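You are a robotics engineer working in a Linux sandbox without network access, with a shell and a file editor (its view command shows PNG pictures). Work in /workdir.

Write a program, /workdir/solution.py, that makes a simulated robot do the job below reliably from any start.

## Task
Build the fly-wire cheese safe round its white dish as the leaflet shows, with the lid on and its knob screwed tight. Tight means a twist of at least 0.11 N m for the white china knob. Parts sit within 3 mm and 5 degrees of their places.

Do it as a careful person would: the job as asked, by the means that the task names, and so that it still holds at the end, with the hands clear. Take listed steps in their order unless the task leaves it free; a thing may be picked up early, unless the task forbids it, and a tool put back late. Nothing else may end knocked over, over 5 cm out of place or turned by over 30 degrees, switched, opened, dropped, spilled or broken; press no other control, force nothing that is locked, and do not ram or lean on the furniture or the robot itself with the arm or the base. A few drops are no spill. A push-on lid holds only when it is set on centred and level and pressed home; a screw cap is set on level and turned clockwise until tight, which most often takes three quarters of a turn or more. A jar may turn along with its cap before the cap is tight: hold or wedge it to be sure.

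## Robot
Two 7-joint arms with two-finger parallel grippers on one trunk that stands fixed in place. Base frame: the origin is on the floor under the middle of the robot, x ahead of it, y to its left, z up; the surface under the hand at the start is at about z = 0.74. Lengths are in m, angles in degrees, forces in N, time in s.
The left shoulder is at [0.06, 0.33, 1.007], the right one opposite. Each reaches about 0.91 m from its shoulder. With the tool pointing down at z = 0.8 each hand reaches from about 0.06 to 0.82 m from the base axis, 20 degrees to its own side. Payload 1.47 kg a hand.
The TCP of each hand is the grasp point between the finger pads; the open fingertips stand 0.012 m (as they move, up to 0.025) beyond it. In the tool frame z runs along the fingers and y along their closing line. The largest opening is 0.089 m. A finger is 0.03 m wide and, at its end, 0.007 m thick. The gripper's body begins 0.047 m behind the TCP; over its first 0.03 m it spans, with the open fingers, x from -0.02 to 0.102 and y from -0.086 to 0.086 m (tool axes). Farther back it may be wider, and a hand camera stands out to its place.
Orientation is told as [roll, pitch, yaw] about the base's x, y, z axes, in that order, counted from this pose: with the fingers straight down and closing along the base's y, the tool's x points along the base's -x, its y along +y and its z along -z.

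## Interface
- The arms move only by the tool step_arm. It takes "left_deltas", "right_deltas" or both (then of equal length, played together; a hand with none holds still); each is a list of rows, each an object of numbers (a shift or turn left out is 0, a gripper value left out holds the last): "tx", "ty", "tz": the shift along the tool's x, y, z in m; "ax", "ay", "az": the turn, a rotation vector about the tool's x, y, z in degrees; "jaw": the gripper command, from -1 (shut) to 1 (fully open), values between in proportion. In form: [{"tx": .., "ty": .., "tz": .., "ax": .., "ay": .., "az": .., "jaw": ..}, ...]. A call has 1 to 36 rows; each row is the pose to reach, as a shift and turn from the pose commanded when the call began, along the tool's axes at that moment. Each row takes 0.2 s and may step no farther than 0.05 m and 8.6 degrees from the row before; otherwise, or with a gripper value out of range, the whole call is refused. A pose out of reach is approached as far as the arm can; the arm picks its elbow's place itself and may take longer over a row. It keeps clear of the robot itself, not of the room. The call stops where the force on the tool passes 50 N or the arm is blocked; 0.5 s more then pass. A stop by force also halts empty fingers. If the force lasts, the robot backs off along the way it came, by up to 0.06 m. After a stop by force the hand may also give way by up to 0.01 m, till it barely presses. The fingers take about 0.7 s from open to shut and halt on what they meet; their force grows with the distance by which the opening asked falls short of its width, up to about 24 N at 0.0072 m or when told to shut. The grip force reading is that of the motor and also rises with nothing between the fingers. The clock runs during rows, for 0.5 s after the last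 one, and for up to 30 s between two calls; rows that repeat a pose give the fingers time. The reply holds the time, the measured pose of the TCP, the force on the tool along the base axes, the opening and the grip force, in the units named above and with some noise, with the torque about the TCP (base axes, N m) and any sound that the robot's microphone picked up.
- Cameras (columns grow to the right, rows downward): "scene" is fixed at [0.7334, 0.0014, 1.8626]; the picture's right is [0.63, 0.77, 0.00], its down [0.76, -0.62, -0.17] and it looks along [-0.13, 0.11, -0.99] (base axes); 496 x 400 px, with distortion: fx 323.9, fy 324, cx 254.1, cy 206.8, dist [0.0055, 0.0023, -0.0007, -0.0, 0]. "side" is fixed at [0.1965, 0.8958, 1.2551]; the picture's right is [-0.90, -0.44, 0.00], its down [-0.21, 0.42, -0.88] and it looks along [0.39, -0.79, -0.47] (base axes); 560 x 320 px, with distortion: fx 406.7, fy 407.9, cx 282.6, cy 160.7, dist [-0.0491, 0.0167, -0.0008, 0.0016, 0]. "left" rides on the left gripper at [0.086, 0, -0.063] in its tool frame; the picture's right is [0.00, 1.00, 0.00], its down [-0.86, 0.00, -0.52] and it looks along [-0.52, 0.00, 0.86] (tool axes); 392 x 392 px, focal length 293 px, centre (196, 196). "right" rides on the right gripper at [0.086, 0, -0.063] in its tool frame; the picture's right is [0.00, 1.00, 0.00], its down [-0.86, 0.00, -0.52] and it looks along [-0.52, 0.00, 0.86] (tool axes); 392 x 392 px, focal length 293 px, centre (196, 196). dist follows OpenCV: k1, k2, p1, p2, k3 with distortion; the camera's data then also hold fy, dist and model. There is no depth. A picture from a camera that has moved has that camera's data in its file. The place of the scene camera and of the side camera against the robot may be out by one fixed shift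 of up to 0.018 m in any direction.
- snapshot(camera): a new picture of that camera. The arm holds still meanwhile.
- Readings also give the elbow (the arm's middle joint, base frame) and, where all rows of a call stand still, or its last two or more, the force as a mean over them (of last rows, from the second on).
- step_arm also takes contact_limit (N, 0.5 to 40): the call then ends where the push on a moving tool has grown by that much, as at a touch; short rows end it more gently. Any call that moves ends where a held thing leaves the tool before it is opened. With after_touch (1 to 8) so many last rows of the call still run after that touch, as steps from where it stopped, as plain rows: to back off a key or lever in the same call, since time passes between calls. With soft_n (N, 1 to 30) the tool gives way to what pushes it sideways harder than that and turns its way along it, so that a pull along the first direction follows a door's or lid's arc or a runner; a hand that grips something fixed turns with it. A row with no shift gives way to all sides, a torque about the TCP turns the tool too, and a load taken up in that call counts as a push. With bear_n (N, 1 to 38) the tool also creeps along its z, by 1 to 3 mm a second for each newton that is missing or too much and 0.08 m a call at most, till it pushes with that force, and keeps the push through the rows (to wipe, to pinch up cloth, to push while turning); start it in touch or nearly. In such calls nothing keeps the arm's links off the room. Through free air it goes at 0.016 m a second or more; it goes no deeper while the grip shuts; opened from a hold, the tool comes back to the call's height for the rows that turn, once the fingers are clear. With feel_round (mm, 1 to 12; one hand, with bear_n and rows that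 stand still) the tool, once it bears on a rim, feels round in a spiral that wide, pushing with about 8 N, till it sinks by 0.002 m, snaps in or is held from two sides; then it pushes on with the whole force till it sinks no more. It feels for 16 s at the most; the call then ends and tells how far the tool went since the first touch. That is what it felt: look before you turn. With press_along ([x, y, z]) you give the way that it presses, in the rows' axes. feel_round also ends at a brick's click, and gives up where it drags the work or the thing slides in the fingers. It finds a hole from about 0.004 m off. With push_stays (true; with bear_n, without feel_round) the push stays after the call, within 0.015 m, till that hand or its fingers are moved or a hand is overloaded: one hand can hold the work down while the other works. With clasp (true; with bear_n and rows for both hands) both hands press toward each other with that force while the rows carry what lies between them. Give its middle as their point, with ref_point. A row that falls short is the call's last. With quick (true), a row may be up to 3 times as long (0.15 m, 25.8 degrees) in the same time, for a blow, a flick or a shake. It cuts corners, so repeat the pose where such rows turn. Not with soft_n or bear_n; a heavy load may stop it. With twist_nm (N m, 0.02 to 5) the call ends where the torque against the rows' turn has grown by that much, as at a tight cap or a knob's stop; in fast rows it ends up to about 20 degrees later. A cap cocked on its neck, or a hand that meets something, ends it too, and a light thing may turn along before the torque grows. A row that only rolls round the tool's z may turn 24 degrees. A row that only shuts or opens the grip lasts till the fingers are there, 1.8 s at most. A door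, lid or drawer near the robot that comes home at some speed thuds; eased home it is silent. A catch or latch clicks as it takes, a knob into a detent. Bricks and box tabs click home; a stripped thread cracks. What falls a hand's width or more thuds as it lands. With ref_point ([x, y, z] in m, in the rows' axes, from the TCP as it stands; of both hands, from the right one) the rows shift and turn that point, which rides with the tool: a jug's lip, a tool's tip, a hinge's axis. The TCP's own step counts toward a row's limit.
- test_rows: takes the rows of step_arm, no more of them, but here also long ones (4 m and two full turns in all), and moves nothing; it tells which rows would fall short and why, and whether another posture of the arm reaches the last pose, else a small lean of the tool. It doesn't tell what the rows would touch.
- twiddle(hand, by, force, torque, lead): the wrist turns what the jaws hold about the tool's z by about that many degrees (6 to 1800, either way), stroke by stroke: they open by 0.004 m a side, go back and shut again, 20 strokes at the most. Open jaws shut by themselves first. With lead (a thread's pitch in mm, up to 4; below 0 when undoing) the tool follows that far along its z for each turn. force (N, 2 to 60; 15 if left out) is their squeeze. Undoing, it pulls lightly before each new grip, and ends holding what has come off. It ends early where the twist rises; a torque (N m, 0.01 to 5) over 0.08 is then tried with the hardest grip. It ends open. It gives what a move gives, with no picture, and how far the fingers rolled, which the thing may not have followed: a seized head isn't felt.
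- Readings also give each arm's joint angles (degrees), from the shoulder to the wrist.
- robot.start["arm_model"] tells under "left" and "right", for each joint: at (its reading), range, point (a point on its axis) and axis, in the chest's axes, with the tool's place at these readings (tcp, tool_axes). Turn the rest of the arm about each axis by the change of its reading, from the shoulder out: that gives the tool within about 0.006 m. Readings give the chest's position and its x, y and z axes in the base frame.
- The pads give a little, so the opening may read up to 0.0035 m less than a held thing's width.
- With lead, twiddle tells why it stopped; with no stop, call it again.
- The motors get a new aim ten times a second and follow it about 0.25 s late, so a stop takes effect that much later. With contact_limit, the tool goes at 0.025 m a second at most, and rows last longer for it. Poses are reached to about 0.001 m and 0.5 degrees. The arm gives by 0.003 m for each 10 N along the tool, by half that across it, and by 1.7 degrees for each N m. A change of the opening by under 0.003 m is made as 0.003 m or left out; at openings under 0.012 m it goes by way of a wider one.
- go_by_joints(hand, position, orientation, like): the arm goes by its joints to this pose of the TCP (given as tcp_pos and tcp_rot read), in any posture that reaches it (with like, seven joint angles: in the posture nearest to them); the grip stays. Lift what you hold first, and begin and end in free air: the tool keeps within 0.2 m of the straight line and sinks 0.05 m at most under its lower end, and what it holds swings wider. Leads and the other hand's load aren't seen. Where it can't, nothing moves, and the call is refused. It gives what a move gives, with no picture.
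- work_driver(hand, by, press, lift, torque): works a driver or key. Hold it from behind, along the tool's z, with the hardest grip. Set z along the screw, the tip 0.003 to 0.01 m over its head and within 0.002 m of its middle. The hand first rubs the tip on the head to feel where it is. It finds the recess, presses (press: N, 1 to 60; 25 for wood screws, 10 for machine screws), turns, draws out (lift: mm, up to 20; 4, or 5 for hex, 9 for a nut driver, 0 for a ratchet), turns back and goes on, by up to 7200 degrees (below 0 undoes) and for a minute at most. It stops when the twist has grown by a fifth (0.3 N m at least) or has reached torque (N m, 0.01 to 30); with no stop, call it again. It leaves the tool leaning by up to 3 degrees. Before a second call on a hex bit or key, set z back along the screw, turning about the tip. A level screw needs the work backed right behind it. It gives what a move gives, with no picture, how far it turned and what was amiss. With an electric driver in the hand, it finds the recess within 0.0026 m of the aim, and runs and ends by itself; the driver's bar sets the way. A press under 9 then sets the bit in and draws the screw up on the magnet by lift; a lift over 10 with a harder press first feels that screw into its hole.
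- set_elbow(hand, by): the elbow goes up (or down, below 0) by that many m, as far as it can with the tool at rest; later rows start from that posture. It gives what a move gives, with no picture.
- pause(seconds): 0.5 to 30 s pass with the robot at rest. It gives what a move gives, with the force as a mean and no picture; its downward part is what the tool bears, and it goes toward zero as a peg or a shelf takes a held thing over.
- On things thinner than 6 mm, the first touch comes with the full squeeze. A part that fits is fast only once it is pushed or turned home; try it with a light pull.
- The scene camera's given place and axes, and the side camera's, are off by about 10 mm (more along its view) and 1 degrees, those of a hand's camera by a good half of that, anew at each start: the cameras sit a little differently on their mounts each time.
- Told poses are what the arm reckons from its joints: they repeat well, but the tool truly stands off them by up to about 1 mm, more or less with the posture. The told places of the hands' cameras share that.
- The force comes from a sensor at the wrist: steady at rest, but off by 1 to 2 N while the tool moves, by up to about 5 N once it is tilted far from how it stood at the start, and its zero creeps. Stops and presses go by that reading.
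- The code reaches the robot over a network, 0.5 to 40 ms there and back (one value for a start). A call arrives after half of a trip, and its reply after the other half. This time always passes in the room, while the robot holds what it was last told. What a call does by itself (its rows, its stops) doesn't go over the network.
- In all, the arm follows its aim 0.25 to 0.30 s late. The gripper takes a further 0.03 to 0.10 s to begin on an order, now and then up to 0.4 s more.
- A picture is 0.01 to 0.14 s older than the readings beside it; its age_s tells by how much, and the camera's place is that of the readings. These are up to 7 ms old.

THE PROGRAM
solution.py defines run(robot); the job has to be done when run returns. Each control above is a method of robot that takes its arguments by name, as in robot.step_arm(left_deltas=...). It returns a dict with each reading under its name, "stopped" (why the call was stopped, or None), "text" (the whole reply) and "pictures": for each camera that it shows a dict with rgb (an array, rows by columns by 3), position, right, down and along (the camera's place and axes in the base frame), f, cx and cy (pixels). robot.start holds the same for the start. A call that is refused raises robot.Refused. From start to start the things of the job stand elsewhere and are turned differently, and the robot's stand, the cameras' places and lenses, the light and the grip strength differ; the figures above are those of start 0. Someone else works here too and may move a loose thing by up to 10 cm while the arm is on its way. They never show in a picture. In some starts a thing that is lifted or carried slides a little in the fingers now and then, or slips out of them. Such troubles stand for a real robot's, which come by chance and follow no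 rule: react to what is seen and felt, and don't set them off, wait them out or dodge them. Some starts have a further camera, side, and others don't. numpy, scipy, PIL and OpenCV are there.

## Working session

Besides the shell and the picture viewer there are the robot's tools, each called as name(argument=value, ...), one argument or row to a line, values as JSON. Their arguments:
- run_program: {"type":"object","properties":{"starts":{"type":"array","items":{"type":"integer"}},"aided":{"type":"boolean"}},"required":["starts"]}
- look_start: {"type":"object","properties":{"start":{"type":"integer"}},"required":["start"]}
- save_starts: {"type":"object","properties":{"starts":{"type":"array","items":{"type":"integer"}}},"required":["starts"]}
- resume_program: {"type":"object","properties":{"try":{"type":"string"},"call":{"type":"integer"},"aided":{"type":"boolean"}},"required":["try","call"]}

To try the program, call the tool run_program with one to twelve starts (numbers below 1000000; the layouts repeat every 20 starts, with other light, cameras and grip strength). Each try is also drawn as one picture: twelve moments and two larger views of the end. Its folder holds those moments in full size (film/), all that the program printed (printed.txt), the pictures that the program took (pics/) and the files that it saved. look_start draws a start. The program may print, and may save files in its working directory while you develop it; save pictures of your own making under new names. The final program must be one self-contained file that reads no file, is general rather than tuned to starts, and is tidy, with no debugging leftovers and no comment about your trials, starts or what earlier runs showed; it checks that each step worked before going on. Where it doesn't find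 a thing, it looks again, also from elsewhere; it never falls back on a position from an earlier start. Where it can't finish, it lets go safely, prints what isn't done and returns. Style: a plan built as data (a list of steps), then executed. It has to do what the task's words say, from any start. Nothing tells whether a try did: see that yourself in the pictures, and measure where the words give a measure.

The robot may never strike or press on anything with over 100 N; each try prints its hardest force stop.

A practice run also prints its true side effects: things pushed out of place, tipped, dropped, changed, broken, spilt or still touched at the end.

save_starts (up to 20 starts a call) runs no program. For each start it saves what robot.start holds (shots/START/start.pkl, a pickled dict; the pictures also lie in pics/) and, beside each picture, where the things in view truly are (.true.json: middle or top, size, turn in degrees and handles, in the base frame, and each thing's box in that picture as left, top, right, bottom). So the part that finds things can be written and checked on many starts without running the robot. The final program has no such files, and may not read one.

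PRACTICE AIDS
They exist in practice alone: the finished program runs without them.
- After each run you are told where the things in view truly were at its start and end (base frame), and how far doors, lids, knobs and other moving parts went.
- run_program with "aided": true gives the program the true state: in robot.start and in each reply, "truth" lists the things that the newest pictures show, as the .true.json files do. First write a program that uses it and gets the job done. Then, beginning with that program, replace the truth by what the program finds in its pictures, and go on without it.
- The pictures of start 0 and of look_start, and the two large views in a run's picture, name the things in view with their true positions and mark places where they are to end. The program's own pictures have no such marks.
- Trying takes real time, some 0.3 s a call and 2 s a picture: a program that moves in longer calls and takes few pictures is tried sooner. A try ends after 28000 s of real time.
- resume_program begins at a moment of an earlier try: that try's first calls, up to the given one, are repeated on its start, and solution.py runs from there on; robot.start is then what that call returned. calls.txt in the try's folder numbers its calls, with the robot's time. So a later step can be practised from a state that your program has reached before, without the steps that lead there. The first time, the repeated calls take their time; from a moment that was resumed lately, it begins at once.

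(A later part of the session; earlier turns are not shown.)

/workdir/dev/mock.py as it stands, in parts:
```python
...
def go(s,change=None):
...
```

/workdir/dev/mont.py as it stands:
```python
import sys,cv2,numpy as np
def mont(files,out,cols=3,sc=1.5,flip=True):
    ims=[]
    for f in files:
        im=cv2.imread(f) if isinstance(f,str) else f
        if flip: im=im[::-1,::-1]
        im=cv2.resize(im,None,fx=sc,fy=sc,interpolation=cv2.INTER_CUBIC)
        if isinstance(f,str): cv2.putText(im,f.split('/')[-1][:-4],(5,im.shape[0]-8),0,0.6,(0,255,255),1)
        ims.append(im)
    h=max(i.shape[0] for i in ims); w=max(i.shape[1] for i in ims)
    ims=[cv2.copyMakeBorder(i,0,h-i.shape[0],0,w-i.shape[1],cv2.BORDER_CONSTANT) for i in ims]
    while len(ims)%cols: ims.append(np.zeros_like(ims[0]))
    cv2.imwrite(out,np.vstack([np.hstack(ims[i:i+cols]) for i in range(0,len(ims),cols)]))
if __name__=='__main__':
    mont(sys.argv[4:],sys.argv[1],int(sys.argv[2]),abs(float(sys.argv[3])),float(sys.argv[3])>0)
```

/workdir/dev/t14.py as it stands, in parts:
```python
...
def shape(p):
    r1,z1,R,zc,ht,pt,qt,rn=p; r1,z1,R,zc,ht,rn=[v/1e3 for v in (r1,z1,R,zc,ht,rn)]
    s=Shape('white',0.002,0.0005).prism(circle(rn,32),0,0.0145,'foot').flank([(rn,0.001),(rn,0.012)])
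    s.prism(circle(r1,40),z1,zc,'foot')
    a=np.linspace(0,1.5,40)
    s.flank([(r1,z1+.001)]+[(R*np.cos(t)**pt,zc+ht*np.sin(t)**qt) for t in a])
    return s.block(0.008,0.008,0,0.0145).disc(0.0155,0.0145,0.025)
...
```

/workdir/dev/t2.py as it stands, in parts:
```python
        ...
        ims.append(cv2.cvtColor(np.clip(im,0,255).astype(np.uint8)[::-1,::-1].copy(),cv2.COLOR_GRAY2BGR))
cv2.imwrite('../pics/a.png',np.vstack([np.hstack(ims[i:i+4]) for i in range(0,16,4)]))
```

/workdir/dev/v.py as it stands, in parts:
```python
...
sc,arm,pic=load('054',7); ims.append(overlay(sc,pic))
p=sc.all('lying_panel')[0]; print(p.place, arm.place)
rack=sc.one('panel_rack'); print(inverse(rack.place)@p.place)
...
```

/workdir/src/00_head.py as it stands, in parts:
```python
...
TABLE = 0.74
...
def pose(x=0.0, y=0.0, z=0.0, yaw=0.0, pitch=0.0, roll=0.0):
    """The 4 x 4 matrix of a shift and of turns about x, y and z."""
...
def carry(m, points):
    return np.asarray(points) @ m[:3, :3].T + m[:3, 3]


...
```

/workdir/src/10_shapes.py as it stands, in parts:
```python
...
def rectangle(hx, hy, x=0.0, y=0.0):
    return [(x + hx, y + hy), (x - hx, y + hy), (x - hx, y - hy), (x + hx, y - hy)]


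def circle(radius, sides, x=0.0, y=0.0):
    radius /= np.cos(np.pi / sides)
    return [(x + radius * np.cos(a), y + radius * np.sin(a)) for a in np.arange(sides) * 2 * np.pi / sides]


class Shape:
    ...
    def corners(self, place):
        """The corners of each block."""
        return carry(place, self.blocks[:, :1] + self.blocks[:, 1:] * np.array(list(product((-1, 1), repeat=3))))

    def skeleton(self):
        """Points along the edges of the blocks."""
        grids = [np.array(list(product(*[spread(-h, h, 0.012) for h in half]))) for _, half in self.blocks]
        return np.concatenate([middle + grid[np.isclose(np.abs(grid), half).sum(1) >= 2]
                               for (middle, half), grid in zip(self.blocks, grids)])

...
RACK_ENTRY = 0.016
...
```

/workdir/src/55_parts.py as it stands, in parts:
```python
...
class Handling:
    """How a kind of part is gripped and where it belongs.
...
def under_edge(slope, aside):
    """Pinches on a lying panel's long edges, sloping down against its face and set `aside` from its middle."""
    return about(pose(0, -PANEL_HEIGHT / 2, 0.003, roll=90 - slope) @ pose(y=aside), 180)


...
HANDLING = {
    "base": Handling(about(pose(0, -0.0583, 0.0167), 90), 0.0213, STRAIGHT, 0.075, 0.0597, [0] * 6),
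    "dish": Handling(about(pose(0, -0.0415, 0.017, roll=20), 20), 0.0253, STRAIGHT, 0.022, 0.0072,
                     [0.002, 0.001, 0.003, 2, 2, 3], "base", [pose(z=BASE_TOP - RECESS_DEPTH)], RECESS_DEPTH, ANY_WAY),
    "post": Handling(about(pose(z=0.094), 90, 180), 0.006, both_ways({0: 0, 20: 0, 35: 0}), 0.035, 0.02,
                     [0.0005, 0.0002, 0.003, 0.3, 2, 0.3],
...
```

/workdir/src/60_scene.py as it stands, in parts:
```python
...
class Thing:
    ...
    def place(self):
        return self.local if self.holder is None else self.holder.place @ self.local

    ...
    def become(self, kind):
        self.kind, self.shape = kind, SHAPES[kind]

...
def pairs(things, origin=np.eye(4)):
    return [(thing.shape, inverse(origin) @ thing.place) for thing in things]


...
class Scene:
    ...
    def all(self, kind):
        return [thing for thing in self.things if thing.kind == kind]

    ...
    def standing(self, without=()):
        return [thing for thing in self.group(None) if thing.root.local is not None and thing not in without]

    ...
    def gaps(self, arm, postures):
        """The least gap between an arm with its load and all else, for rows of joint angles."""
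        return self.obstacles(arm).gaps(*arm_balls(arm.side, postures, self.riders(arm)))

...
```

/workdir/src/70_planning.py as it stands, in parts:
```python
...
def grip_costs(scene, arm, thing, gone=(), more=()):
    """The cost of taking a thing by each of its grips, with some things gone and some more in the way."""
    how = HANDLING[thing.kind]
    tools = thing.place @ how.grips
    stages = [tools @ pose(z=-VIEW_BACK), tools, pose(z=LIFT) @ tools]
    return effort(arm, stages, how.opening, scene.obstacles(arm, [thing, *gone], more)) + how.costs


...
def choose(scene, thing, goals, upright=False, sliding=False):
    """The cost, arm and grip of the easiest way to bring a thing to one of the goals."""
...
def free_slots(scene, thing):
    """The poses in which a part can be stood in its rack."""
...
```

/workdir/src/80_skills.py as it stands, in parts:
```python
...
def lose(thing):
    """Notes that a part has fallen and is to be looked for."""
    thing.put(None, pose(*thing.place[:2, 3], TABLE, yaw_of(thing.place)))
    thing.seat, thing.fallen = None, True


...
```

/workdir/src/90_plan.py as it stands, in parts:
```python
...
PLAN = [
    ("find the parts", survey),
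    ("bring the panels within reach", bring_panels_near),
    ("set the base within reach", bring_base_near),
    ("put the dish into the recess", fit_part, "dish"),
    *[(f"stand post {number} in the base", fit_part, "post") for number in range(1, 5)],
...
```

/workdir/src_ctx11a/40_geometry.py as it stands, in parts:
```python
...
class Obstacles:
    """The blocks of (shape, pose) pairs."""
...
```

View /workdir/pics/a.png

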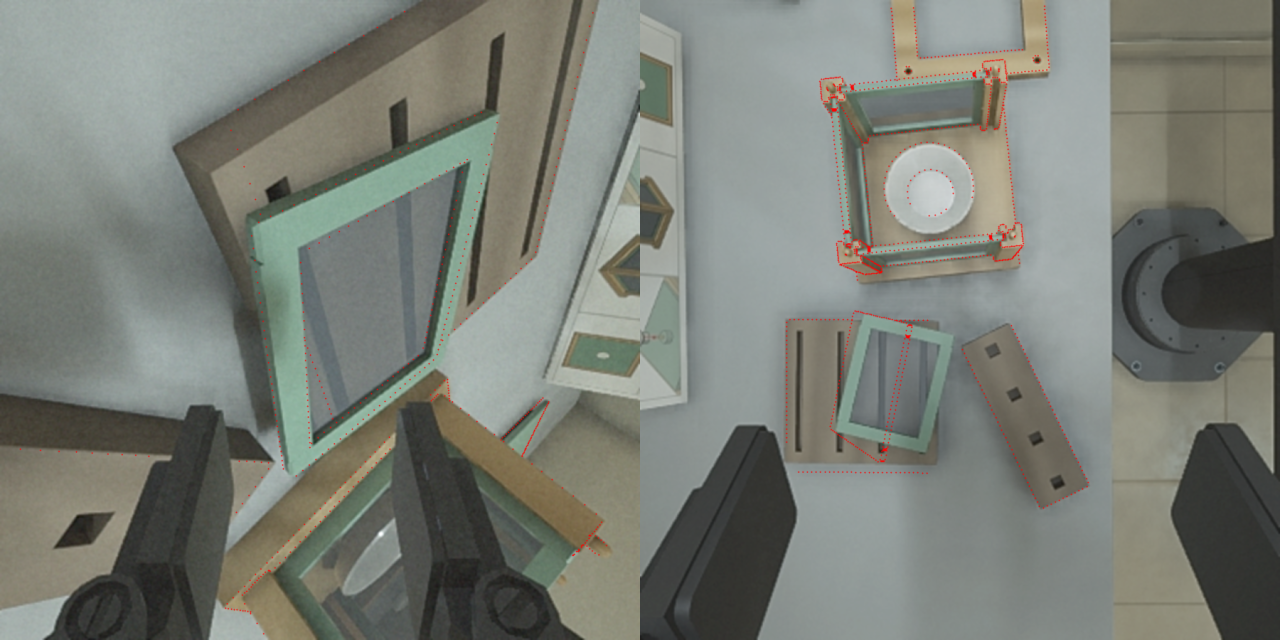

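```bash
cd /workdir; cat src/20_vision.py; sed -n 1,100p src/10_shapes.py; cat dev/drop.py dev/expP.py
```

```text
# ------------------------------------------------------------------------------------- pictures

class Picture:
    """A picture from the camera of an arm, with the things that the arm carried in it."""

    def __init__(self, data, arm, load=()):
        self.rgb, self.arm, self.tool = np.asarray(data["rgb"]), arm, arm.place
        self.focal, self.centre = data["f"], np.array([data["cx"], data["cy"]]) - 0.5
        self.fingers, self.load = finger_shape(arm.opening), {thing: thing.place for thing in load}
        colours = cv2.cvtColor(self.rgb.astype(np.float32), cv2.COLOR_RGB2YCrCb) * np.float32([1, 2, 2])
        self.colours = cv2.GaussianBlur(colours, (0, 0), 0.7)
        steps = np.linalg.norm(self.colours[1:] - self.colours[:-1], axis=2)
        self.grain = max(1.0, float(np.median(steps)))

    @property
    def camera(self):
        return self.tool @ self.arm.mount

    def hand(self, without=()):
        """The fingers and their load, as (shape, pose) pairs."""
        return [(self.fingers, self.tool)] + [(t.shape, place) for t, place in self.load.items() if t not in without]

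    def pixels(self, seen):
        """Where points given in the camera's frame show."""
        return seen[..., :2] / np.maximum(seen[..., 2:], 1e-3) * self.focal + self.centre

    def project(self, points):
        return self.pixels(carry(inverse(self.camera), points))

    def inside(self, pixels, border=2):
        return ((pixels > border) & (pixels < np.array(self.rgb.shape[1::-1]) - 1 - border)).all(-1)

    def edges(self, pixels, normals, reach):
        """Across lines, at half pixels out to `reach`: where the colour's steps lie, and how steep they are."""
        offsets = np.arange(-reach - 1, reach + 1.25, 0.5)
        line = pixels[:, None] + normals[:, None] * offsets[:, None]
        along = (normals[:, ::-1] * (-1, 1))[:, None]
        runs = sum(sample(self.colours, line + k * along, cv2.INTER_CUBIC) for k in (-1.2, 0, 1.2)) / 3
        steep = np.linalg.norm(runs[:, 2:] - runs[:, :-2], axis=2) / self.grain
        left, middle, right = steep[:, :-2], steep[:, 1:-1], steep[:, 2:]
        exact = np.clip(0.25 * (left - right) / np.minimum(left - 2 * middle + right, -1e-6), -0.5, 0.5)
        return offsets[2:-2] + exact, middle * (middle >= right) * (middle > left)


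def clearness(steep):
    return np.clip((steep - 1.3) / 2, 0, 1)


def sample(image, pixels, way=cv2.INTER_LINEAR):
    pixels = np.clip(pixels, -1e4, 1e4).astype(np.float32)
    return cv2.remap(image, pixels[..., 0], pixels[..., 1], way, borderMode=cv2.BORDER_REPLICATE)


def hidden(points, eye, things):
    """Which points lie behind the blocks of (shape, pose) pairs."""
    covered = np.zeros(len(points), bool)
    for shape, place in things:
        back = inverse(place)
        start = carry(back, points)
        way = carry(back, eye) - start
        way = np.where(np.abs(way) < 1e-9, 1e-9, way)[:, None]
        middle, half = shape.blocks[:, 0] - start[:, None], shape.blocks[:, 1] - 0.0006
        a, b = (middle - half) / way, (middle + half) / way
        enter, leave = np.minimum(a, b).max(2), np.maximum(a, b).min(2)
        covered |= ((leave > np.maximum(enter, 0)) & (enter < 1)).any(1)
    return covered


class Fit:
    """Fits shapes to the edges in pictures.

    `layout(x)` gives a (picture, camera, shape, pose) row for each sight, and `doubt` tells how far
    each entry of x may be from zero. `cover` tells, for each picture, what else may hide something.
    """

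    def __init__(self, layout, doubt, cover, search=True):
        self.layout, self.doubt, self.cover = layout, np.array(doubt, float), cover
        self.x = np.zeros(len(self.doubt))
        self.support, self.count = 0.0, 0
        for width in (1.0, 0.35) if search else ():
            self.scan(width)
        for reach in (3.0, 2.0, 1.5, 1.5):
            self.refine(reach)

    @property
    def merit(self):
        """By how many points the lines on edges outweigh those that are not."""
        return (self.support - 0.6) * self.count

    @property
    def nearness(self):
        """The share of the lines that have an edge within about a millimetre."""
        near = []
        for (picture, pixels, normals, _), (_, camera, _, place) in zip(self.lines(), self.layout(self.x)):
            if len(pixels):
                offsets, steep = picture.edges(pixels, normals, 4)
                leeway = 0.8 + 0.001 * picture.focal / apart(camera, place)[0]
                near.extend((clearness(steep) * (np.abs(offsets) < leeway)).max(1))
        return np.mean(near)

    def lines(self):
        """The lines in view: picture, pixels, normals and how far each entry of x moves them."""
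        rows = self.layout(self.x)
        steps = [self.layout(self.x + step) for step in np.diag(self.doubt * 1e-3)]
        for i, (picture, camera, shape, place) in enumerate(rows):
            points, ways = shape.outline(carry(inverse(place), camera[:3, 3]), picture.focal)
            things = [(s, p) for other, _, s, p in rows if other is picture] + self.cover[picture]
            if shape is not picture.fingers:
                things = [(s, p) for s, p in things if not (shape.hollow and s is shape)]
                shown = ~hidden(carry(place, points), camera[:3, 3], things)
                points, ways = points[shown], ways[shown]
            seen = inverse(camera) @ place
            shown = picture.inside(picture.pixels(carry(seen, points)), 3)
            points, ways = points[shown], ways[shown]
            pixels = picture.pixels(carry(seen, points))
            normals = unit(picture.pixels(carry(seen, points + 1e-4 * ways)) - pixels)[:, ::-1] * (-1, 1)
            moved = [picture.pixels(carry(inverse(step[i][1]) @ step[i][3], points)) for step in steps]
            yield picture, pixels, normals, np.array([((m - pixels) * normals).sum(1) for m in moved]).T * 1e3

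    def scan(self, width):
        """Tries many values of x at once and keeps the one that lays most lines on edges."""
        lines = [line for line in self.lines() if len(line[1])]
        if not lines:
            return
        slopes = np.concatenate([line[3] for line in lines]).astype(np.float32)
        reach = int(np.clip(2.5 * width * np.percentile(np.linalg.norm(slopes, axis=1), 90), 3, 60))
        steep = np.concatenate([picture.edges(pixels, normals, reach)[1] for picture, pixels, normals, _ in lines])
        pick = np.arange(0, len(steep), 1 + len(steep) // 400)
        marks = np.pad(clearness(steep[pick]) * (0.7 + 0.3 * steep[pick] / (steep[pick] + 6)), ((0, 0), (8, 8)))
        index = np.arange(marks.shape[1])
        random, now = np.random.default_rng(0), self.x / self.doubt
        best = np.zeros((1, len(now)))
        for size, blur in ((1.0, 0.06), (0.4, 0.035), (0.15, 0.02), (0.05, 0.01), (0.02, 0.005)):
            tries = random.normal(size=(4000, len(now))) * size * width + best[random.integers(len(best), size=4000)]
            tries = np.concatenate([best, tries]).astype(np.float32)
            bell = np.exp(-0.5 * ((index - index[:, None]) / max(1.2, 2 * blur * reach)) ** 2)
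            near = np.minimum(marks @ bell, 1).astype(np.float32)
            at = np.clip(np.rint(2 * (tries @ slopes[pick].T + reach) + 8), 0, len(index) - 1).astype(int)
            score = near[np.arange(len(pick)), at].mean(1) - 0.003 * ((tries + now) ** 2).sum(1)
            best = tries[np.argsort(-score)[:40]]
        self.x = self.x + best[0] * self.doubt

    def refine(self, reach):
        """Moves the lines onto the nearest edges, by robust least squares."""
        slopes, misses, found = [], [], []
        for picture, pixels, normals, slope in self.lines():
            if len(pixels):
                offsets, steep = picture.edges(pixels, normals, reach)
                at = np.arange(len(pixels)), (np.sqrt(steep) * np.exp(-(offsets / (reach + 0.5)) ** 2)).argmax(1)
                misses.append(offsets[at])
                found.append(clearness(steep[at]))
                slopes.append(slope)
        if not slopes:
            return
        slopes, misses, found = map(np.concatenate, (slopes, misses, found))
        now, step = self.x / self.doubt, np.zeros(len(self.x))
        for _ in range(6):
            weights = 2 * found / (1 + ((misses - slopes @ step) / (0.25 * reach)) ** 2)
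            normal = slopes.T @ (weights[:, None] * slopes) + np.eye(len(step))
            step = np.linalg.solve(normal, slopes.T @ (weights * misses) - now)
        self.x = self.x + step * self.doubt
        good = found * (np.abs(misses - slopes @ step) < 0.8)
        self.support, self.count = good.mean(), len(good)


# --------------------------------------------------------------------------------------- shapes

def rectangle(hx, hy, x=0.0, y=0.0):
    return [(x + hx, y + hy), (x - hx, y + hy), (x - hx, y - hy), (x + hx, y - hy)]


def circle(radius, sides, x=0.0, y=0.0):
    radius /= np.cos(np.pi / sides)
    return [(x + radius * np.cos(a), y + radius * np.sin(a)) for a in np.arange(sides) * 2 * np.pi / sides]


class Shape:
    """What a camera sees of a thing (edges and round flanks) and the blocks that it fills."""

    def __init__(self, colour, spacing=0.004, rounding=0.0004, hollow=False, smooth=False):
        self.colour, self.spacing, self.rounding, self.hollow, self.smooth = colour, spacing, rounding, hollow, smooth
        self.edges = np.zeros((0, 4, 3))
        self.flanks = np.zeros((0, 4))
        self.blocks = np.zeros((0, 2, 3))

    def edge(self, a, b, face, other):
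        """An edge between two faces, each given as its normal times its width."""
        a, b = np.array(a, float), np.array(b, float)
        length = np.linalg.norm(b - a)
        count = max(1, int(round((length - 0.002) / self.spacing)))
        rows = [[a + (b - a) * (0.5 + ((i + 0.5) / count - 0.5) * (1 - 0.002 / length)), unit(b - a), face, other]
                for i in range(count)]
        self.edges = np.concatenate([self.edges, rows])
        return self

    def mark(self, a, b, face):
        """A line that shows wherever one face does."""
        return self.edge(a, b, face, face)

    def prism(self, outline, low, high, parts="top", brim=0.02):
        """Edges of an upright prism; a clockwise outline makes a hole."""
        corners = np.c_[outline, np.zeros(len(outline))]
        sides = np.roll(corners, -1, 0) - corners
        normals = unit(np.cross(sides, UP))
        for i, (corner, side, normal) in enumerate(zip(corners, sides, normals)):
            if "top" in parts:
                self.edge(corner + high * UP, corner + side + high * UP, brim * UP, normal * (high - low))
            if "foot" in parts:
                self.edge(corner + low * UP, corner + side + low * UP, -brim * UP, normal * (high - low))
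            if "sides" in parts and np.cross(sides[i - 1], side)[2] > 0:
                self.edge(corner + low * UP, corner + high * UP, normal * np.linalg.norm(side),
                          normals[i - 1] * np.linalg.norm(sides[i - 1]))
        return self

    def flank(self, profile):
        """A surface of revolution from (radius, height) points, foot first."""
        rows = []
        for (r0, z0), (r1, z1) in zip(profile, profile[1:]):
            count = max(1, int(np.hypot(r1 - r0, z1 - z0) / 0.0015))
            rows += [[r0 + (r1 - r0) * t, z0 + (z1 - z0) * t, *unit(np.array([z1 - z0, r0 - r1]))]
                     for t in (np.arange(count) + 0.5) / count]
        self.flanks = np.concatenate([self.flanks, rows])
        return self

    def block(self, hx, hy, low, high, x=0.0, y=0.0):
        self.blocks = np.concatenate([self.blocks, [[[x, y, (low + high) / 2], [hx, hy, (high - low) / 2]]]])
        return self

    def disc(self, radius, low, high):
        for angle in np.radians([20, 45, 70]):
            self.block(radius * np.cos(angle), radius * np.sin(angle), low, high)
        return self

    def corners(self, place):
        """The corners of each block."""
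        return carry(place, self.blocks[:, :1] + self.blocks[:, 1:] * np.array(list(product((-1, 1), repeat=3))))

    def skeleton(self):
        """Points along the edges of the blocks."""
        grids = [np.array(list(product(*[spread(-h, h, 0.012) for h in half]))) for _, half in self.blocks]
        return np.concatenate([middle + grid[np.isclose(np.abs(grid), half).sum(1) >= 2]
                               for (middle, half), grid in zip(self.blocks, grids)])

    def outline(self, eye, focal):
        """Points and directions of the lines that show to an eye given in the shape's frame."""
        point, along, face, other = self.edges.transpose(1, 0, 2)
        view = unit(eye - point)
        slant = np.linalg.norm(np.cross(along, view), axis=1)
        scale = focal / np.linalg.norm(eye - point, axis=1) / np.maximum(slant, 0.05)
        widths = np.array([(face * view).sum(1), (other * view).sum(1)]) * scale
        shown = (widths > 2.5).any(0) & ~((widths > 0.5) & (widths < 2.5)).any(0) & (slant > 0.15)
        if self.smooth:
            shown = (widths.prod(0) < 0) & (slant > 0.15)
        corner = (unit(face) + unit(other)) / (1 + (unit(face) * unit(other)).sum(1, keepdims=True))
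        across = unit(np.cross(along, view))
        across *= np.sign((across * corner).sum(1, keepdims=True))
        bulge = np.where((widths > 0).all(0)[:, None], unit(corner), across)
        points, ways = [(point + self.rounding * (bulge - corner))[shown]], [along[shown]]
        radius, height, out, up = self.flanks.T
        cosine = (radius - up * (eye[2] - height) / np.maximum(out, 1e-6)) / max(np.hypot(*eye[:2]), 1e-6)
        for sign in (-1, 1):
            angle = np.arctan2(eye[1], eye[0]) + sign * np.arccos(np.clip(cosine, -1, 1))
            point = np.c_[radius * np.cos(angle), radius * np.sin(angle), height]
# practice only: lets the part go somewhere along its loaded way
DROP = dict(want=lambda thing: False, rng=None)
_drive = drive
def drive(scene, arm, joints):
    thing = held(scene, arm)
    if thing and np.abs(arm.joints - joints).max() > 1 and DROP['want'](thing):
        way = np.r_[[arm.joints], route(scene, arm, joints)]
        dense = np.concatenate([np.linspace(a, b, 40) for a, b in zip(way, way[1:])])
        tools = link_frames(arm.side, dense)[-1]; s = np.r_[0, np.cumsum(np.linalg.norm(np.diff(tools[:, :3, 3], axis=0), axis=1))]
        share = DROP['rng'].uniform(0.05, 1.0); k = int(np.searchsorted(s, share * s[-1] - 0.05)); e = min(len(s) - 1, int(np.searchsorted(s, share * s[-1] + 0.03)))
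        for q in way[1:k // 40 + 1]: arm.swing(q)
        if np.abs(arm.joints - dense[k]).max() > 1: arm.swing(dense[k])
        w = inverse(arm.aim) @ tools[e]; tw = Rotation.from_matrix(w[:3, :3]).as_rotvec(degrees=True)
        n = int(max(2, np.ceil(np.linalg.norm(w[:3, 3]) / 0.04), np.ceil(np.linalg.norm(tw) / 8)))
        jaw = 2 * (HANDLING[thing.kind].width + 0.012) / WIDEST - 1
        rows = [dict(zip(("tx", "ty", "tz", "ax", "ay", "az"), map(float, np.r_[w[:3, 3], tw] * min(1, (i + 1) / n))), **({'jaw': jaw} if i >= n - 2 else {})) for i in range(n + 2)]
        arm.play(rows, tools[e]); print(f'DROPPED {thing.kind} at share {share:.2f}, foot {(thing.place[:3, 3] - TABLE * UP).round(3).tolist()}'); say('DROPPED', thing.kind)
        arm.jaws(0)
        return check_hold(scene, arm)
    return _drive(scene, arm, joints)
def run(robot):
    sc = Scene(robot); DROP['rng'] = np.random.default_rng(int(abs(robot.start['left_tcp_pos'][0]) * 1e4) + SEED)
    for step in PLAN[:4]: carry_out(robot, sc, *step)
    for step in [s for s in PLAN if s[-1] in ('post', 'panel')][:8 if KIND == 'panel' else 4]:
        armed = [step[-1] == KIND]
        def want(t):
            go = armed[0] and t.kind == KIND; armed[0] = False
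            return go
        DROP['want'] = want
        ok = carry_out(robot, sc, *step); print('->', step[0], ok)
        if not ok:
            carry_out(robot, sc, 'let go', let_go_safely)
            for t in [t for t in sc.things if t.name == KIND and t.holder is None]:
                t.become(t.kind); t.fallen = False; t.kind = 'junk'; KIT['junk'] = 360
    clear_hands(sc)
_bm = Scene.best_match
def bm(self, p, t):
    r = _bm(self, p, t); m = r[1]; print(f'   match p{p[0].n} {t.kind} {r[0]:.2f}', ((m[:3, 3] - TABLE * UP) * 1e3).round(), round(yaw_of(m)), round(lean_of(m))); return r
Scene.best_match = bm
traced('stand_up'); traced('set_down')
```

```bash
cd /workdir; cat src/00_head.py src/30_search.py src/40_geometry.py; cat dev/mock.py dev/mock2.py
```

```text
"""Builds the fly-wire cheese safe: dish, four posts, four panels, top frame, lid and knob.

Things are found by their colours and then measured by fitting their edges to the pictures of the
hand cameras. Grips and ways are chosen for reach and clearance. Lengths are in m, angles in degrees.
"""
from functools import cache
from itertools import chain, product

import cv2
import numpy as np
from scipy.spatial.transform import Rotation

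TABLE = 0.74
UP = np.array([0.0, 0.0, 1.0])


class Trouble(Exception):
    """A step has not worked."""


# ---------------------------------------------------------------------------------------- poses

def pose(x=0.0, y=0.0, z=0.0, yaw=0.0, pitch=0.0, roll=0.0):
    """The 4 x 4 matrix of a shift and of turns about x, y and z."""
    (cy, cp, cr), (sy, sp, sr) = (f(np.radians([yaw, pitch, roll])) for f in (np.cos, np.sin))
    return np.array([[cy * cp, cy * sp * sr - sy * cr, cy * sp * cr + sy * sr, x],
                     [sy * cp, sy * sp * sr + cy * cr, sy * sp * cr - cy * sr, y],
                     [-sp, cp * sr, cp * cr, z],
                     [0.0, 0.0, 0.0, 1.0]])


def inverse(m):
    out = np.eye(4)
    out[:3, :3] = m[:3, :3].T
    out[:3, 3] = -m[:3, :3].T @ m[:3, 3]
    return out


def carry(m, points):
    return np.asarray(points) @ m[:3, :3].T + m[:3, 3]


def shifted(m, by):
    out = m.copy()
    out[:3, 3] += by
    return out


def unit(v):
    return v / np.maximum(np.linalg.norm(v, axis=-1, keepdims=True), 1e-12)


def yaw_of(m):
    return np.degrees(np.arctan2(m[1, 0], m[0, 0]))


def pitch_of(m):
    return np.degrees(np.arctan2(m[0, 2], m[2, 2]))


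def apart(a, b):
    """The distance and the angle between two poses."""
    cosine = (np.trace(a[:3, :3].T @ b[:3, :3]) - 1) / 2
    return np.linalg.norm(a[:3, 3] - b[:3, 3]), np.degrees(np.arccos(np.clip(cosine, -1, 1)))


def spread(low, high, step):
    return np.linspace(low, high, max(2, int(np.ceil(abs(high - low) / step)) + 1))
# ---------------------------------------------------------------------------- finding by colour

CELL = 0.004
GRID = np.array([[(x, y, TABLE) for y in np.arange(-0.76, 0.76, CELL)] for x in np.arange(0.15, 1.15, CELL)])
# Warmth, greenness and brightness against the table's, and how much each of them varies.
COLOURS = {"oak": ((0.42, 0.04, 0.0), (0.12, 0.06, 0.35)), "green": ((-0.06, 0.16, -0.1), (0.12, 0.06, 0.4)),
           "brown": ((0.23, 0.0, -0.4), (0.11, 0.05, 0.18)), "white": ((0.05, 0.0, 0.25), (0.06, 0.04, 0.12)),
           "paper": ((0.09, 0.0, 0.25), (0.05, 0.03, 0.15)), "table": ((0.0, 0.0, 0.0), (0.05, 0.03, 0.3))}


def tints(picture):
    """The warmth, greenness and brightness of each pixel against those of the table round it."""
    red, green, blue = np.moveaxis(np.log(cv2.GaussianBlur(picture.rgb.astype(np.float32), (0, 0), 0.8) + 6), -1, 0)
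    tint = np.stack([red - blue, green - (red + blue) / 2, (red + green + blue) / 3], -1)
    plain = tint[tint[..., 2] > np.percentile(tint[..., 2], 90) - 0.6]
    plain = plain[plain[:, 1] < np.percentile(plain[:, 1], 75)]
    tint -= np.median(plain[plain[:, 0] < np.percentile(plain[:, 0], 40)], axis=0)
    bare = (np.abs(tint) < (0.03, 0.03, 0.5)).all(-1).astype(np.float32)
    tint[..., 2] -= cv2.GaussianBlur(bare * tint[..., 2], (0, 0), 25) / (cv2.GaussianBlur(bare, (0, 0), 25) + 0.02)
    return tint


def uncovered(picture, things):
    """Which pixels show none of the (shape, pose) pairs."""
    mask = np.ones(picture.rgb.shape[:2], np.float32)
    for shape, place in list(things) + picture.hand():
        for corners in picture.project(shape.corners(place)):
            cv2.fillConvexPoly(mask, cv2.convexHull(np.clip(corners, -2000, 2000).astype(np.int32)), 0)
    return cv2.erode(mask, np.ones((5, 5)))


class Overview:
    """Maps of the table's colours from pictures taken high above it, without the things that are known."""

    def __init__(self, pictures, known=()):
        self.views = [(picture, tints(picture), uncovered(picture, known)) for picture in pictures]
        self.table = np.ones(GRID.shape[:2], bool)
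        bare = self.likeness("table") - 0.25
        for axis in (0, 1, 0):
            sums = np.r_[0, np.cumsum((bare * self.table.any(1 - axis, keepdims=True)).sum(axis))]
            end = np.argmax(sums - np.minimum.accumulate(sums))
            run = (np.arange(len(sums) - 1) >= sums[:end + 1].argmin()) & (np.arange(len(sums) - 1) < end)
            self.table = self.table.any(1 - axis, keepdims=True) & np.expand_dims(run, axis)

    def leave_out(self, things):
        self.views = [(picture, tint, mask * uncovered(picture, things)) for picture, tint, mask in self.views]

    def leave_out_floor(self):
        rim = GRID[self.table].min(0) + np.ptp(GRID[self.table], axis=0) * [(0, 0, 0), (1, 0, 0), (1, 1, 0), (0, 1, 0)]
        for picture, _, mask in self.views:
            mask *= cv2.fillConvexPoly(np.zeros_like(mask), picture.project(rim).astype(np.int32), 1)

    def likeness(self, colour, height=0.0):
        """How well each cell, taken at a height over the table, matches a colour; 0 where it was not seen."""
        middle, width = map(np.float32, COLOURS[colour])
        total, weight = 0.0, 0.05
        for picture, tint, mask in self.views:
            pixels = picture.project(GRID + height * UP)
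            seen = sample(mask, pixels) * picture.inside(pixels)
            total = total + seen * sample(np.exp(-0.5 * (((tint - middle) / width) ** 2).sum(-1)), pixels)
            weight = weight + seen
        return (total / weight).astype(np.float32)

    def candidates(self, things, yaws, count=3):
        """The best (score, pose) pairs for a group of (shape, pose) pairs that stands on the table."""
        maps, best, best_yaw = {}, np.full(GRID.shape[:2], -1.0), np.zeros(GRID.shape[:2])
        for yaw in yaws:
            score = 0
            for layer, kernel in stencils([(shape, pose(yaw=yaw) @ place) for shape, place in things]).items():
                if layer not in maps:
                    maps[layer] = self.likeness(*layer)
                score = score + cv2.filter2D(maps[layer], -1, kernel, borderType=cv2.BORDER_CONSTANT)
            best_yaw[score > best] = yaw
            best = np.maximum(best, score)
        found, best = [], np.where(self.table, best, -1)
        for _ in range(count):
            at = np.unravel_index(best.argmax(), best.shape)
            found.append((best[at], pose(*GRID[at], best_yaw[at])))
            best[np.linalg.norm(GRID - GRID[at], axis=2) < 0.03] = -1
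        return found


def stencils(things):
    """For each colour and height in a group's top view, a filter that weighs its patch against the brim round it."""
    tops = sorted(((corners[:, 2].max(), shape.colour, corners[:, :2]) for shape, place in things
                   for corners in shape.corners(place)), key=lambda top: top[0])
    half = int(max(np.abs(outline).max() for _, _, outline in tops) / CELL) + 5
    layers, labels = [], np.full((2 * half + 1, 2 * half + 1), -1, np.int32)
    for height, colour, outline in tops:
        layer = colour, round(height / 0.015) * 0.015
        layers += [layer] * (layer not in layers)
        hull = cv2.convexHull(np.rint((outline[:, ::-1] / CELL + half) * 16).astype(np.int32))
        cv2.fillConvexPoly(labels, hull, layers.index(layer), shift=4)
    filters, total = {}, 0.0
    for i, layer in enumerate(layers):
        patch = labels == i
        alike = np.isin(labels, [j for j, other in enumerate(layers) if other[0] == layer[0]])
        brim = cv2.dilate(patch.astype(np.uint8), np.ones((9, 9))) * ~alike
        if brim.any() and layer[1] < 0.2:
            weight = min(patch.sum(), brim.sum())
            filters[layer], total = (patch / patch.sum() - brim / brim.sum()) * weight, total + weight
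    return {layer: np.float32(kernel / total) for layer, kernel in filters.items()}
# --------------------------------------------------------------------------- reach and clearance

SHOULDERS = {"left": np.array([0.06, 0.33, 1.007]), "right": np.array([0.06, -0.33, 1.007])}
SENSES = {"left": np.array([-1, 1, -1, 1, -1, 1, -1]), "right": np.ones(7)}
LINKS = [(0, 0, 0), (0, 0, 0.293), (0.0525, 0, 0), (-0.0775, 0, 0.3425), (0, 0, 0), (-0.076, 0, 0.097), (0, 0, 0.15)]
LINK_RADII = (0.085, 0.085, 0.12, 0.11, 0.085, 0.085, 0.05)
DOWN = np.diag([-1.0, 1.0, -1.0, 1.0])
MOUNT, FOCAL = pose(0.086, 0, -0.063, 90, 0, -31.15), 293
PARKING = (0, -42, 0, 125, 0, 60, 0)


def turns(axis, angles):
    """The 4 x 4 matrices of turns about one axis."""
    cos, sin = np.cos(np.radians(angles)), np.sin(np.radians(angles))
    i, j = (axis + 1) % 3, (axis + 2) % 3
    out = np.tile(np.eye(4), (len(cos), 1, 1))
    out[:, i, i] = out[:, j, j] = cos
    out[:, j, i], out[:, i, j] = sin, -sin
    return out


def link_frames(side, joints):
    """The frame at the end of each link for rows of joint angles; the last one is the tool's."""
    frames = [pose(*SHOULDERS[side])]
    for i, angles in enumerate((np.atleast_2d(joints) * SENSES[side]).T):
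        frames.append(frames[-1] @ turns(2 - i % 2, angles) @ pose(*LINKS[i]))
    return frames[1:-1] + [frames[-1] @ pose(yaw=180)]


def solve(side, tools):
    """Elbow-up joint angles for poses of the tool, and the reach to spare (below 0: out of reach)."""
    tools = np.reshape(tools, (-1, 4, 4))
    along = tools[:, :3, 2]
    flange = tools[:, :3, 3] - (LINKS[5][2] + LINKS[6][2]) * along - SHOULDERS[side]
    upper, fore = np.hypot(LINKS[2][0], LINKS[1][2]), np.hypot(LINKS[3][0], LINKS[3][2])
    forearm = unit(flange * (1, 1, 0))
    for _ in range(14):
        wrist = flange + LINKS[5][0] * unit(forearm - (forearm * along).sum(1, keepdims=True) * along)
        span = np.linalg.norm(wrist, axis=1)
        heading, slope = np.arctan2(wrist[:, 1], wrist[:, 0]), np.arccos(wrist[:, 2] / span)
        bends = [np.arccos(np.clip((a * a + span * span - b * b) / (2 * a * span), -1, 1))
                 for a, b in ((upper, fore), (fore, upper))]
        lift = slope - bends[0] - np.arctan2(LINKS[2][0], LINKS[1][2])
        dip = slope + bends[1] - np.arctan2(LINKS[3][0], LINKS[3][2])
        before, forearm = forearm, np.c_[np.sin(dip) * np.cos(heading), np.sin(dip) * np.sin(heading), np.cos(dip)]
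    joints = np.degrees(np.c_[heading, lift, 0 * lift, dip - lift, np.zeros((len(tools), 3))])
    rest = (turns(2, joints[:, 0]) @ turns(1, np.degrees(dip))).transpose(0, 2, 1) @ tools
    joints[:, 4:] = np.degrees(np.c_[np.arctan2(rest[:, 1, 2], rest[:, 0, 2]), np.arccos(np.clip(rest[:, 2, 2], -1, 1)),
                                     np.arctan2(-rest[:, 2, 1], rest[:, 2, 0])])
    within = ((np.abs(joints) < (100, 100, 1, 165, 100, 150, 160)).all(1) & (joints[:, 5] > 20)
              & (np.linalg.norm(forearm - before, axis=1) < 0.01))
    return joints * SENSES[side], np.where(within, upper + fore - span, -1.0)


def strain(joints, spare):
    """A cost for postures near the arm's limits."""
    limits = np.maximum(np.abs(joints) - (70, 70, 0, 140, 30, 120, 130), 0).sum(1) + np.maximum(40 - joints[:, 5], 0)
    return limits / 40 + np.maximum(0.03 - spare, 0) / 0.02


def hand_balls(opening):
    """Balls (x, y, z, radius) that fill the hand and its camera, in the tool's frame."""
    tip, half = fingertip(opening), opening / 2
    balls = [(0, 0, -0.09, 0.04), (0, 0, -0.13, 0.045), (0, 0, -0.18, 0.05), (0, 0, -0.235, 0.055),
             (0.088, 0, -0.08, 0.028), (0.085, 0, -0.12, 0.018), (0.06, 0, -0.145, 0.02)]
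    for sign in (-1, 1):
        balls += [(x, sign * (half + 0.0035), tip - z, 0.0035)
                  for x in (-0.0125, 0, 0.0125) for z in (0.0035, 0.013, 0.026)]
        balls += [(x, sign * (half + 0.008), tip - z, 0.008) for x in (-0.008, 0.008) for z in (0.026, 0.04)]
        balls += [(0, sign * (half + 0.018), tip - 0.058, 0.018), (0, sign * (half / 2 + 0.035), -0.068, 0.025)]
    return np.array(balls)


def arm_balls(side, joints, riders):
    """The middles and radii of balls that fill the arm, and of `riders` on its tool, for rows of joint angles."""
    frames = link_frames(side, joints)
    shoulder, elbow, wrist, flange = (frames[i][:, :3, 3] for i in (0, 2, 3, 5))
    links = [a + (b - a) * t for a, b in ((shoulder, elbow), (elbow, wrist)) for t in (0.35, 0.7, 1.0)] + [flange]
    riding = riders[:, :3] @ frames[6][:, :3, :3].transpose(0, 2, 1) + frames[6][:, None, :3, 3]
    return np.concatenate([np.stack(links, 1), riding], 1), np.r_[LINK_RADII, riders[:, 3]]


class Obstacles:
    """The blocks of (shape, pose) pairs."""

    def __init__(self, things):
        blocks = [(inverse(place @ pose(*middle)), half) for shape, place in things for middle, half in shape.blocks]
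        self.backs = np.array([back[:3] for back, _ in blocks], np.float32).reshape(-1, 3, 4)
        self.halves = np.array([half for _, half in blocks], np.float32).reshape(-1, 3)

    def gaps(self, middles, radii):
        """The least gap to any block for each row of balls."""
        points = middles.astype(np.float32)
        least = np.full(points.shape[:2], 1.0, np.float32)
        for back, half in zip(self.backs, self.halves):
            over = np.abs(points @ back[:, :3].T + back[:, 3]) - half
            outside = np.maximum(over, 0)
            least = np.minimum(least, np.sqrt(np.einsum("ijk,ijk->ij", outside, outside)) + np.minimum(over.max(2), 0))
        return (least - radii).min(1)


def between(a, b, shares):
    """Poses on the straight way from a to b."""
    turn = Rotation.from_matrix(a[:3, :3].T @ b[:3, :3]).as_rotvec()
    out = np.tile(np.eye(4), (len(shares), 1, 1))
    out[:, :3, :3] = a[:3, :3] @ Rotation.from_rotvec(np.outer(shares, turn)).as_matrix()
    out[:, :3, 3] = a[:3, 3] + np.outer(shares, b[:3, 3] - a[:3, 3])
    return out


def raised(side, tool, by):
    """The tool's pose lifted, and drawn toward the shoulder as far as its reach asks."""
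    inward = unit((SHOULDERS[side] - tool[:3, 3]) * (1, 1, 0))
    tries = np.array([shifted(tool, by * UP + step * inward) for step in np.arange(0, 0.2, 0.005)])
    return tries[np.argmax(solve(side, tries)[1] > 0.008)]


def view_pose(mount, target, distance, heading, slant):
    """The tool's pose for a look at a point, from the side of `heading`, `slant` off the vertical."""
    return pose(*target, heading, slant) @ pose(0, 0, distance, -90, 0, 180) @ inverse(mount)


"""Kinematic mock: the planner on the surveyed layouts, with perfect sight."""
from lib import *
import lib
SC=pickle.load(open('scenes.pkl','rb'))
class Refused(Exception): pass
def setq(a,q): a.joints=np.array(q,float); a.place=a.aim=link_frames(a.side,a.joints)[-1][0]
def play(a,rows,goal,**o):
    if 'jaw' in rows[0]:
        w=(rows[0]['jaw']+1)/2*WIDEST; a.opening=w if w>0 else CUR['width']; return True
    if len(rows)>1 and set(rows[0])=={'az','tz'}:
        a.joints=a.joints+np.eye(7)[6]*SENSES[a.side][6]*rows[-1]['az']; a.place=a.aim=goal; CUR['turn']+=rows[-1]['az']>200; return CUR['turn']<9 or bool(a.joints.__setitem__(6,0))
    a.torque=np.array([0,0,.3])
    q,sp=solve(a.side,goal)
    if sp[0]<0: LOG.append(f'UNREACH{sp[0]:.3f}')
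    if np.abs(q[0]-a.joints).max()>60 and CUR['turn']==0: LOG.append('JUMP')
    a.joints=q[0]; a.place=a.aim=goal; a.stopped=None; return True
def swing(a,q):
    sc=CUR['scene']; g=sc.obstacles(a).gaps(*arm_balls(a.side,np.linspace(a.joints,q,30),sc.riders(a)))
    if g.min()<0.004: LOG.append(f'<gap {g.min()*1e3:.0f} at {g.argmin()} {a.place[:3,3].round(2)}->{link_frames(a.side,q)[-1][0,:3,3].round(2)}>')
    CUR['gap']=min(CUR['gap'],g.min()); CUR['n']+=1; setq(a,q)
Arm.play=play; Arm.swing=swing
Scene.look=lambda *a:None; lib.line_up=lambda *a,**k:None; lib.observe=lambda *a:None; lib.measure_in_hand=lambda *a,**k:None; lib.check_seated=lambda *a:None; lib.survey=lambda *a:None
def grooves(pic,post):
    T=min(CUR['T']['post'],key=lambda p:np.linalg.norm((p-post.place)[:2,3])); k=round((yaw_of(T)-yaw_of(post.place))/90); post.local=post.local@pose(yaw=90*k)
lib.find_grooves=grooves
_take=lib.take
def take(scene,thing,chooser):
    CUR['width']=HANDLING[thing.kind].width; last=[]
    def ch(): last[:]=chooser(); return last
    arm,grip=_take(scene,thing,ch); t=180-lean_of(grip)
    LOG.append(f"{thing.kind[:2]}{arm.side[0].upper()}{last[0]:.1f}"+(f"/{t:.0f}" if t>1 and thing.kind!='dish' else '')); return arm,grip
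lib.take=take
_sh=lib.shove
def shove(scene,h,place):
    d=(place-h.root.place)[:2,3]*100; LOG.append(f"[{d[0]:.0f},{d[1]:.0f},{(yaw_of(place)-yaw_of(h.root.place)+180)%360-180:.0f}]"); _sh(scene,h,place)
lib.shove=shove
def lower(arm,thing,goal,entry):
    arm.slide(shifted(arm.aim,(goal[2,3]-thing.place[2,3])*UP)); return 0
lib.lower=lower
LOG=[];CUR={}
def go(s,change=None):
    r=fake_robot(startof(s)); r.Refused=Refused; sc=Scene(r); LOG.clear(); CUR.update(scene=sc,gap=1,n=0,T=truth(s),turn=0); t0=time.time()
    for k,p in SC[s]['places'].items(): sc.one(k).local=p; sc.homes[sc.one(k)]=p
    sc.table,sc.wall=SC[s]['table'],SC[s]['wall']; turn_parking_outward(sc)
    for a in sc.arms: setq(a,a.parking)
    if change: change(sc)
    for title,action,*args in PLAN[1:]:
        try: action(sc,*args)
        except Trouble as e: LOG.append(f'FAIL {title}: {e}'); break
    print(s,f"park{sc.arms[1].parking[0]:.0f}",*LOG,f"gap {CUR['gap']*1e3:.0f} n{CUR['n']} {time.time()-t0:.0f}s",flush=True); return sc
if __name__=='__main__':
    for s in map(int,sys.argv[1:]) if sys.argv[1:] else range(20): go(s)
import mock
from mock import *
import lib
def trial(s,k):
    rng=np.random.default_rng(s*100+k); plan=list(lib.PLAN); nposts=rng.integers(0,4)
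    def drop(sc):
        t=nearest_first([p for p in sc.all('post') if p.seat is None])[0]; a,b=t.place[:2,3],sc.one('base').place[:2,3]
        lose(t); t.become('lying_post'); pts=t.shape.skeleton(); ob=Obstacles(pairs(sc.standing([t])))
        while True:
            xy=a+(b-a)*rng.uniform(0,1)+rng.normal(size=2)*0.06; t.local=pose(*xy,TABLE,rng.uniform(-180,180))
            if ob.gaps(carry(t.local,pts)[None],0)[0]>0.002 and (xy>sc.table[0]+.02).all(): break
        LOG.clear(); LOG.append(f"n{nposts} ({xy[0]:.2f},{xy[1]:.2f},{yaw_of(t.local):.0f})")
    mock.PLAN[:]=plan[:4+nposts]+[('drop',drop)]+plan[4+nposts:5+nposts]
    try: go(s)
    finally: mock.PLAN[:]=plan
lib.find_grooves=lambda *a:None
if __name__=='__main__':
    for s in map(int,sys.argv[2:]): trial(s,int(sys.argv[1]))
```

```bash
cd /workdir/dev; nproc; cat > edge.py <<'E'
import mock
from mock import *
import lib
from multiprocessing import Pool
def stage(s,n=3):
    plan=list(lib.PLAN); mock.PLAN[:]=plan[:9+n]
    try: return go(s)
    finally: mock.PLAN[:]=plan
def one(s):
    sc=stage(s); t=[p for p in sc.all('panel') if p.seat is None][0]; lose(t); t.become('lying_panel')
    lib.HANDLING['lying_panel']=Handling(under_edge(0,0),0.009,{-t:(0.008+0.0008*t,0,-0.0001*t) for t in (0,15,30)},0.025,0.006,[0]*6,entry=RACK_ENTRY,turns=(0,180),upright=(0,-15,-30))
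    lo,hi=sc.table; res=[]
    spots=[pose(lo[0]+0.015,y,TABLE,90) for y in np.arange(lo[1]+0.08,hi[1]-0.05,0.04)]+[pose(x,hi[1]-0.015,TABLE,0) for x in np.arange(lo[0]+0.08,hi[0]-0.05,0.04)]
    ob=Obstacles(pairs(sc.standing([t])))
    for sp in spots:
        t.local=sp
        free=ob.gaps(carry(sp,t.shape.skeleton())[None],0)[0]>0.004
        c=choose(sc,t,t.rack.place@free_slots(sc,t),True)[0]; g=min(grip_costs(sc,a,t).min() for a in sc.arms)
        res.append((sp,free,g,c))
    im=np.full((330,480,3),255,np.uint8); px=lambda p:np.int32(np.c_[240-p[:,1]*330,330-(p[:,0]-0.15)*330])
    cv2.rectangle(im,*map(tuple,px(np.array([lo,hi])).tolist()),(0,0,0))
    for th in sc.standing([t]):
        for c in th.shape.corners(th.place): cv2.fillConvexPoly(im,cv2.convexHull(px(c)),dict(oak=(90,170,220),green=(90,160,90),brown=(60,80,120),white=(200,200,200),paper=(220,220,220))[th.shape.colour])
    for sp,free,g,c in res: cv2.circle(im,tuple(px(sp[None,:3,3])[0].tolist()),5,(0,200,0) if np.isfinite(c) else (0,160,255) if np.isfinite(g) else (0,0,255),-1 if free else 1)
    cv2.putText(im,f"{s} x0={lo[0]:.2f} y1={hi[1]:.2f}",(5,15),0,.5,(0,0,0)); return im
if __name__=='__main__':
    ims=Pool(4).map(one,range(20)); cv2.imwrite('../pics/a.png',np.vstack([np.hstack(ims[i:i+4]) for i in range(0,20,4)]))
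E
time python3 edge.py >/dev/null
```

```text
2
real	3m12.831s
user	6m16.288s
sys	0m0.895s
```

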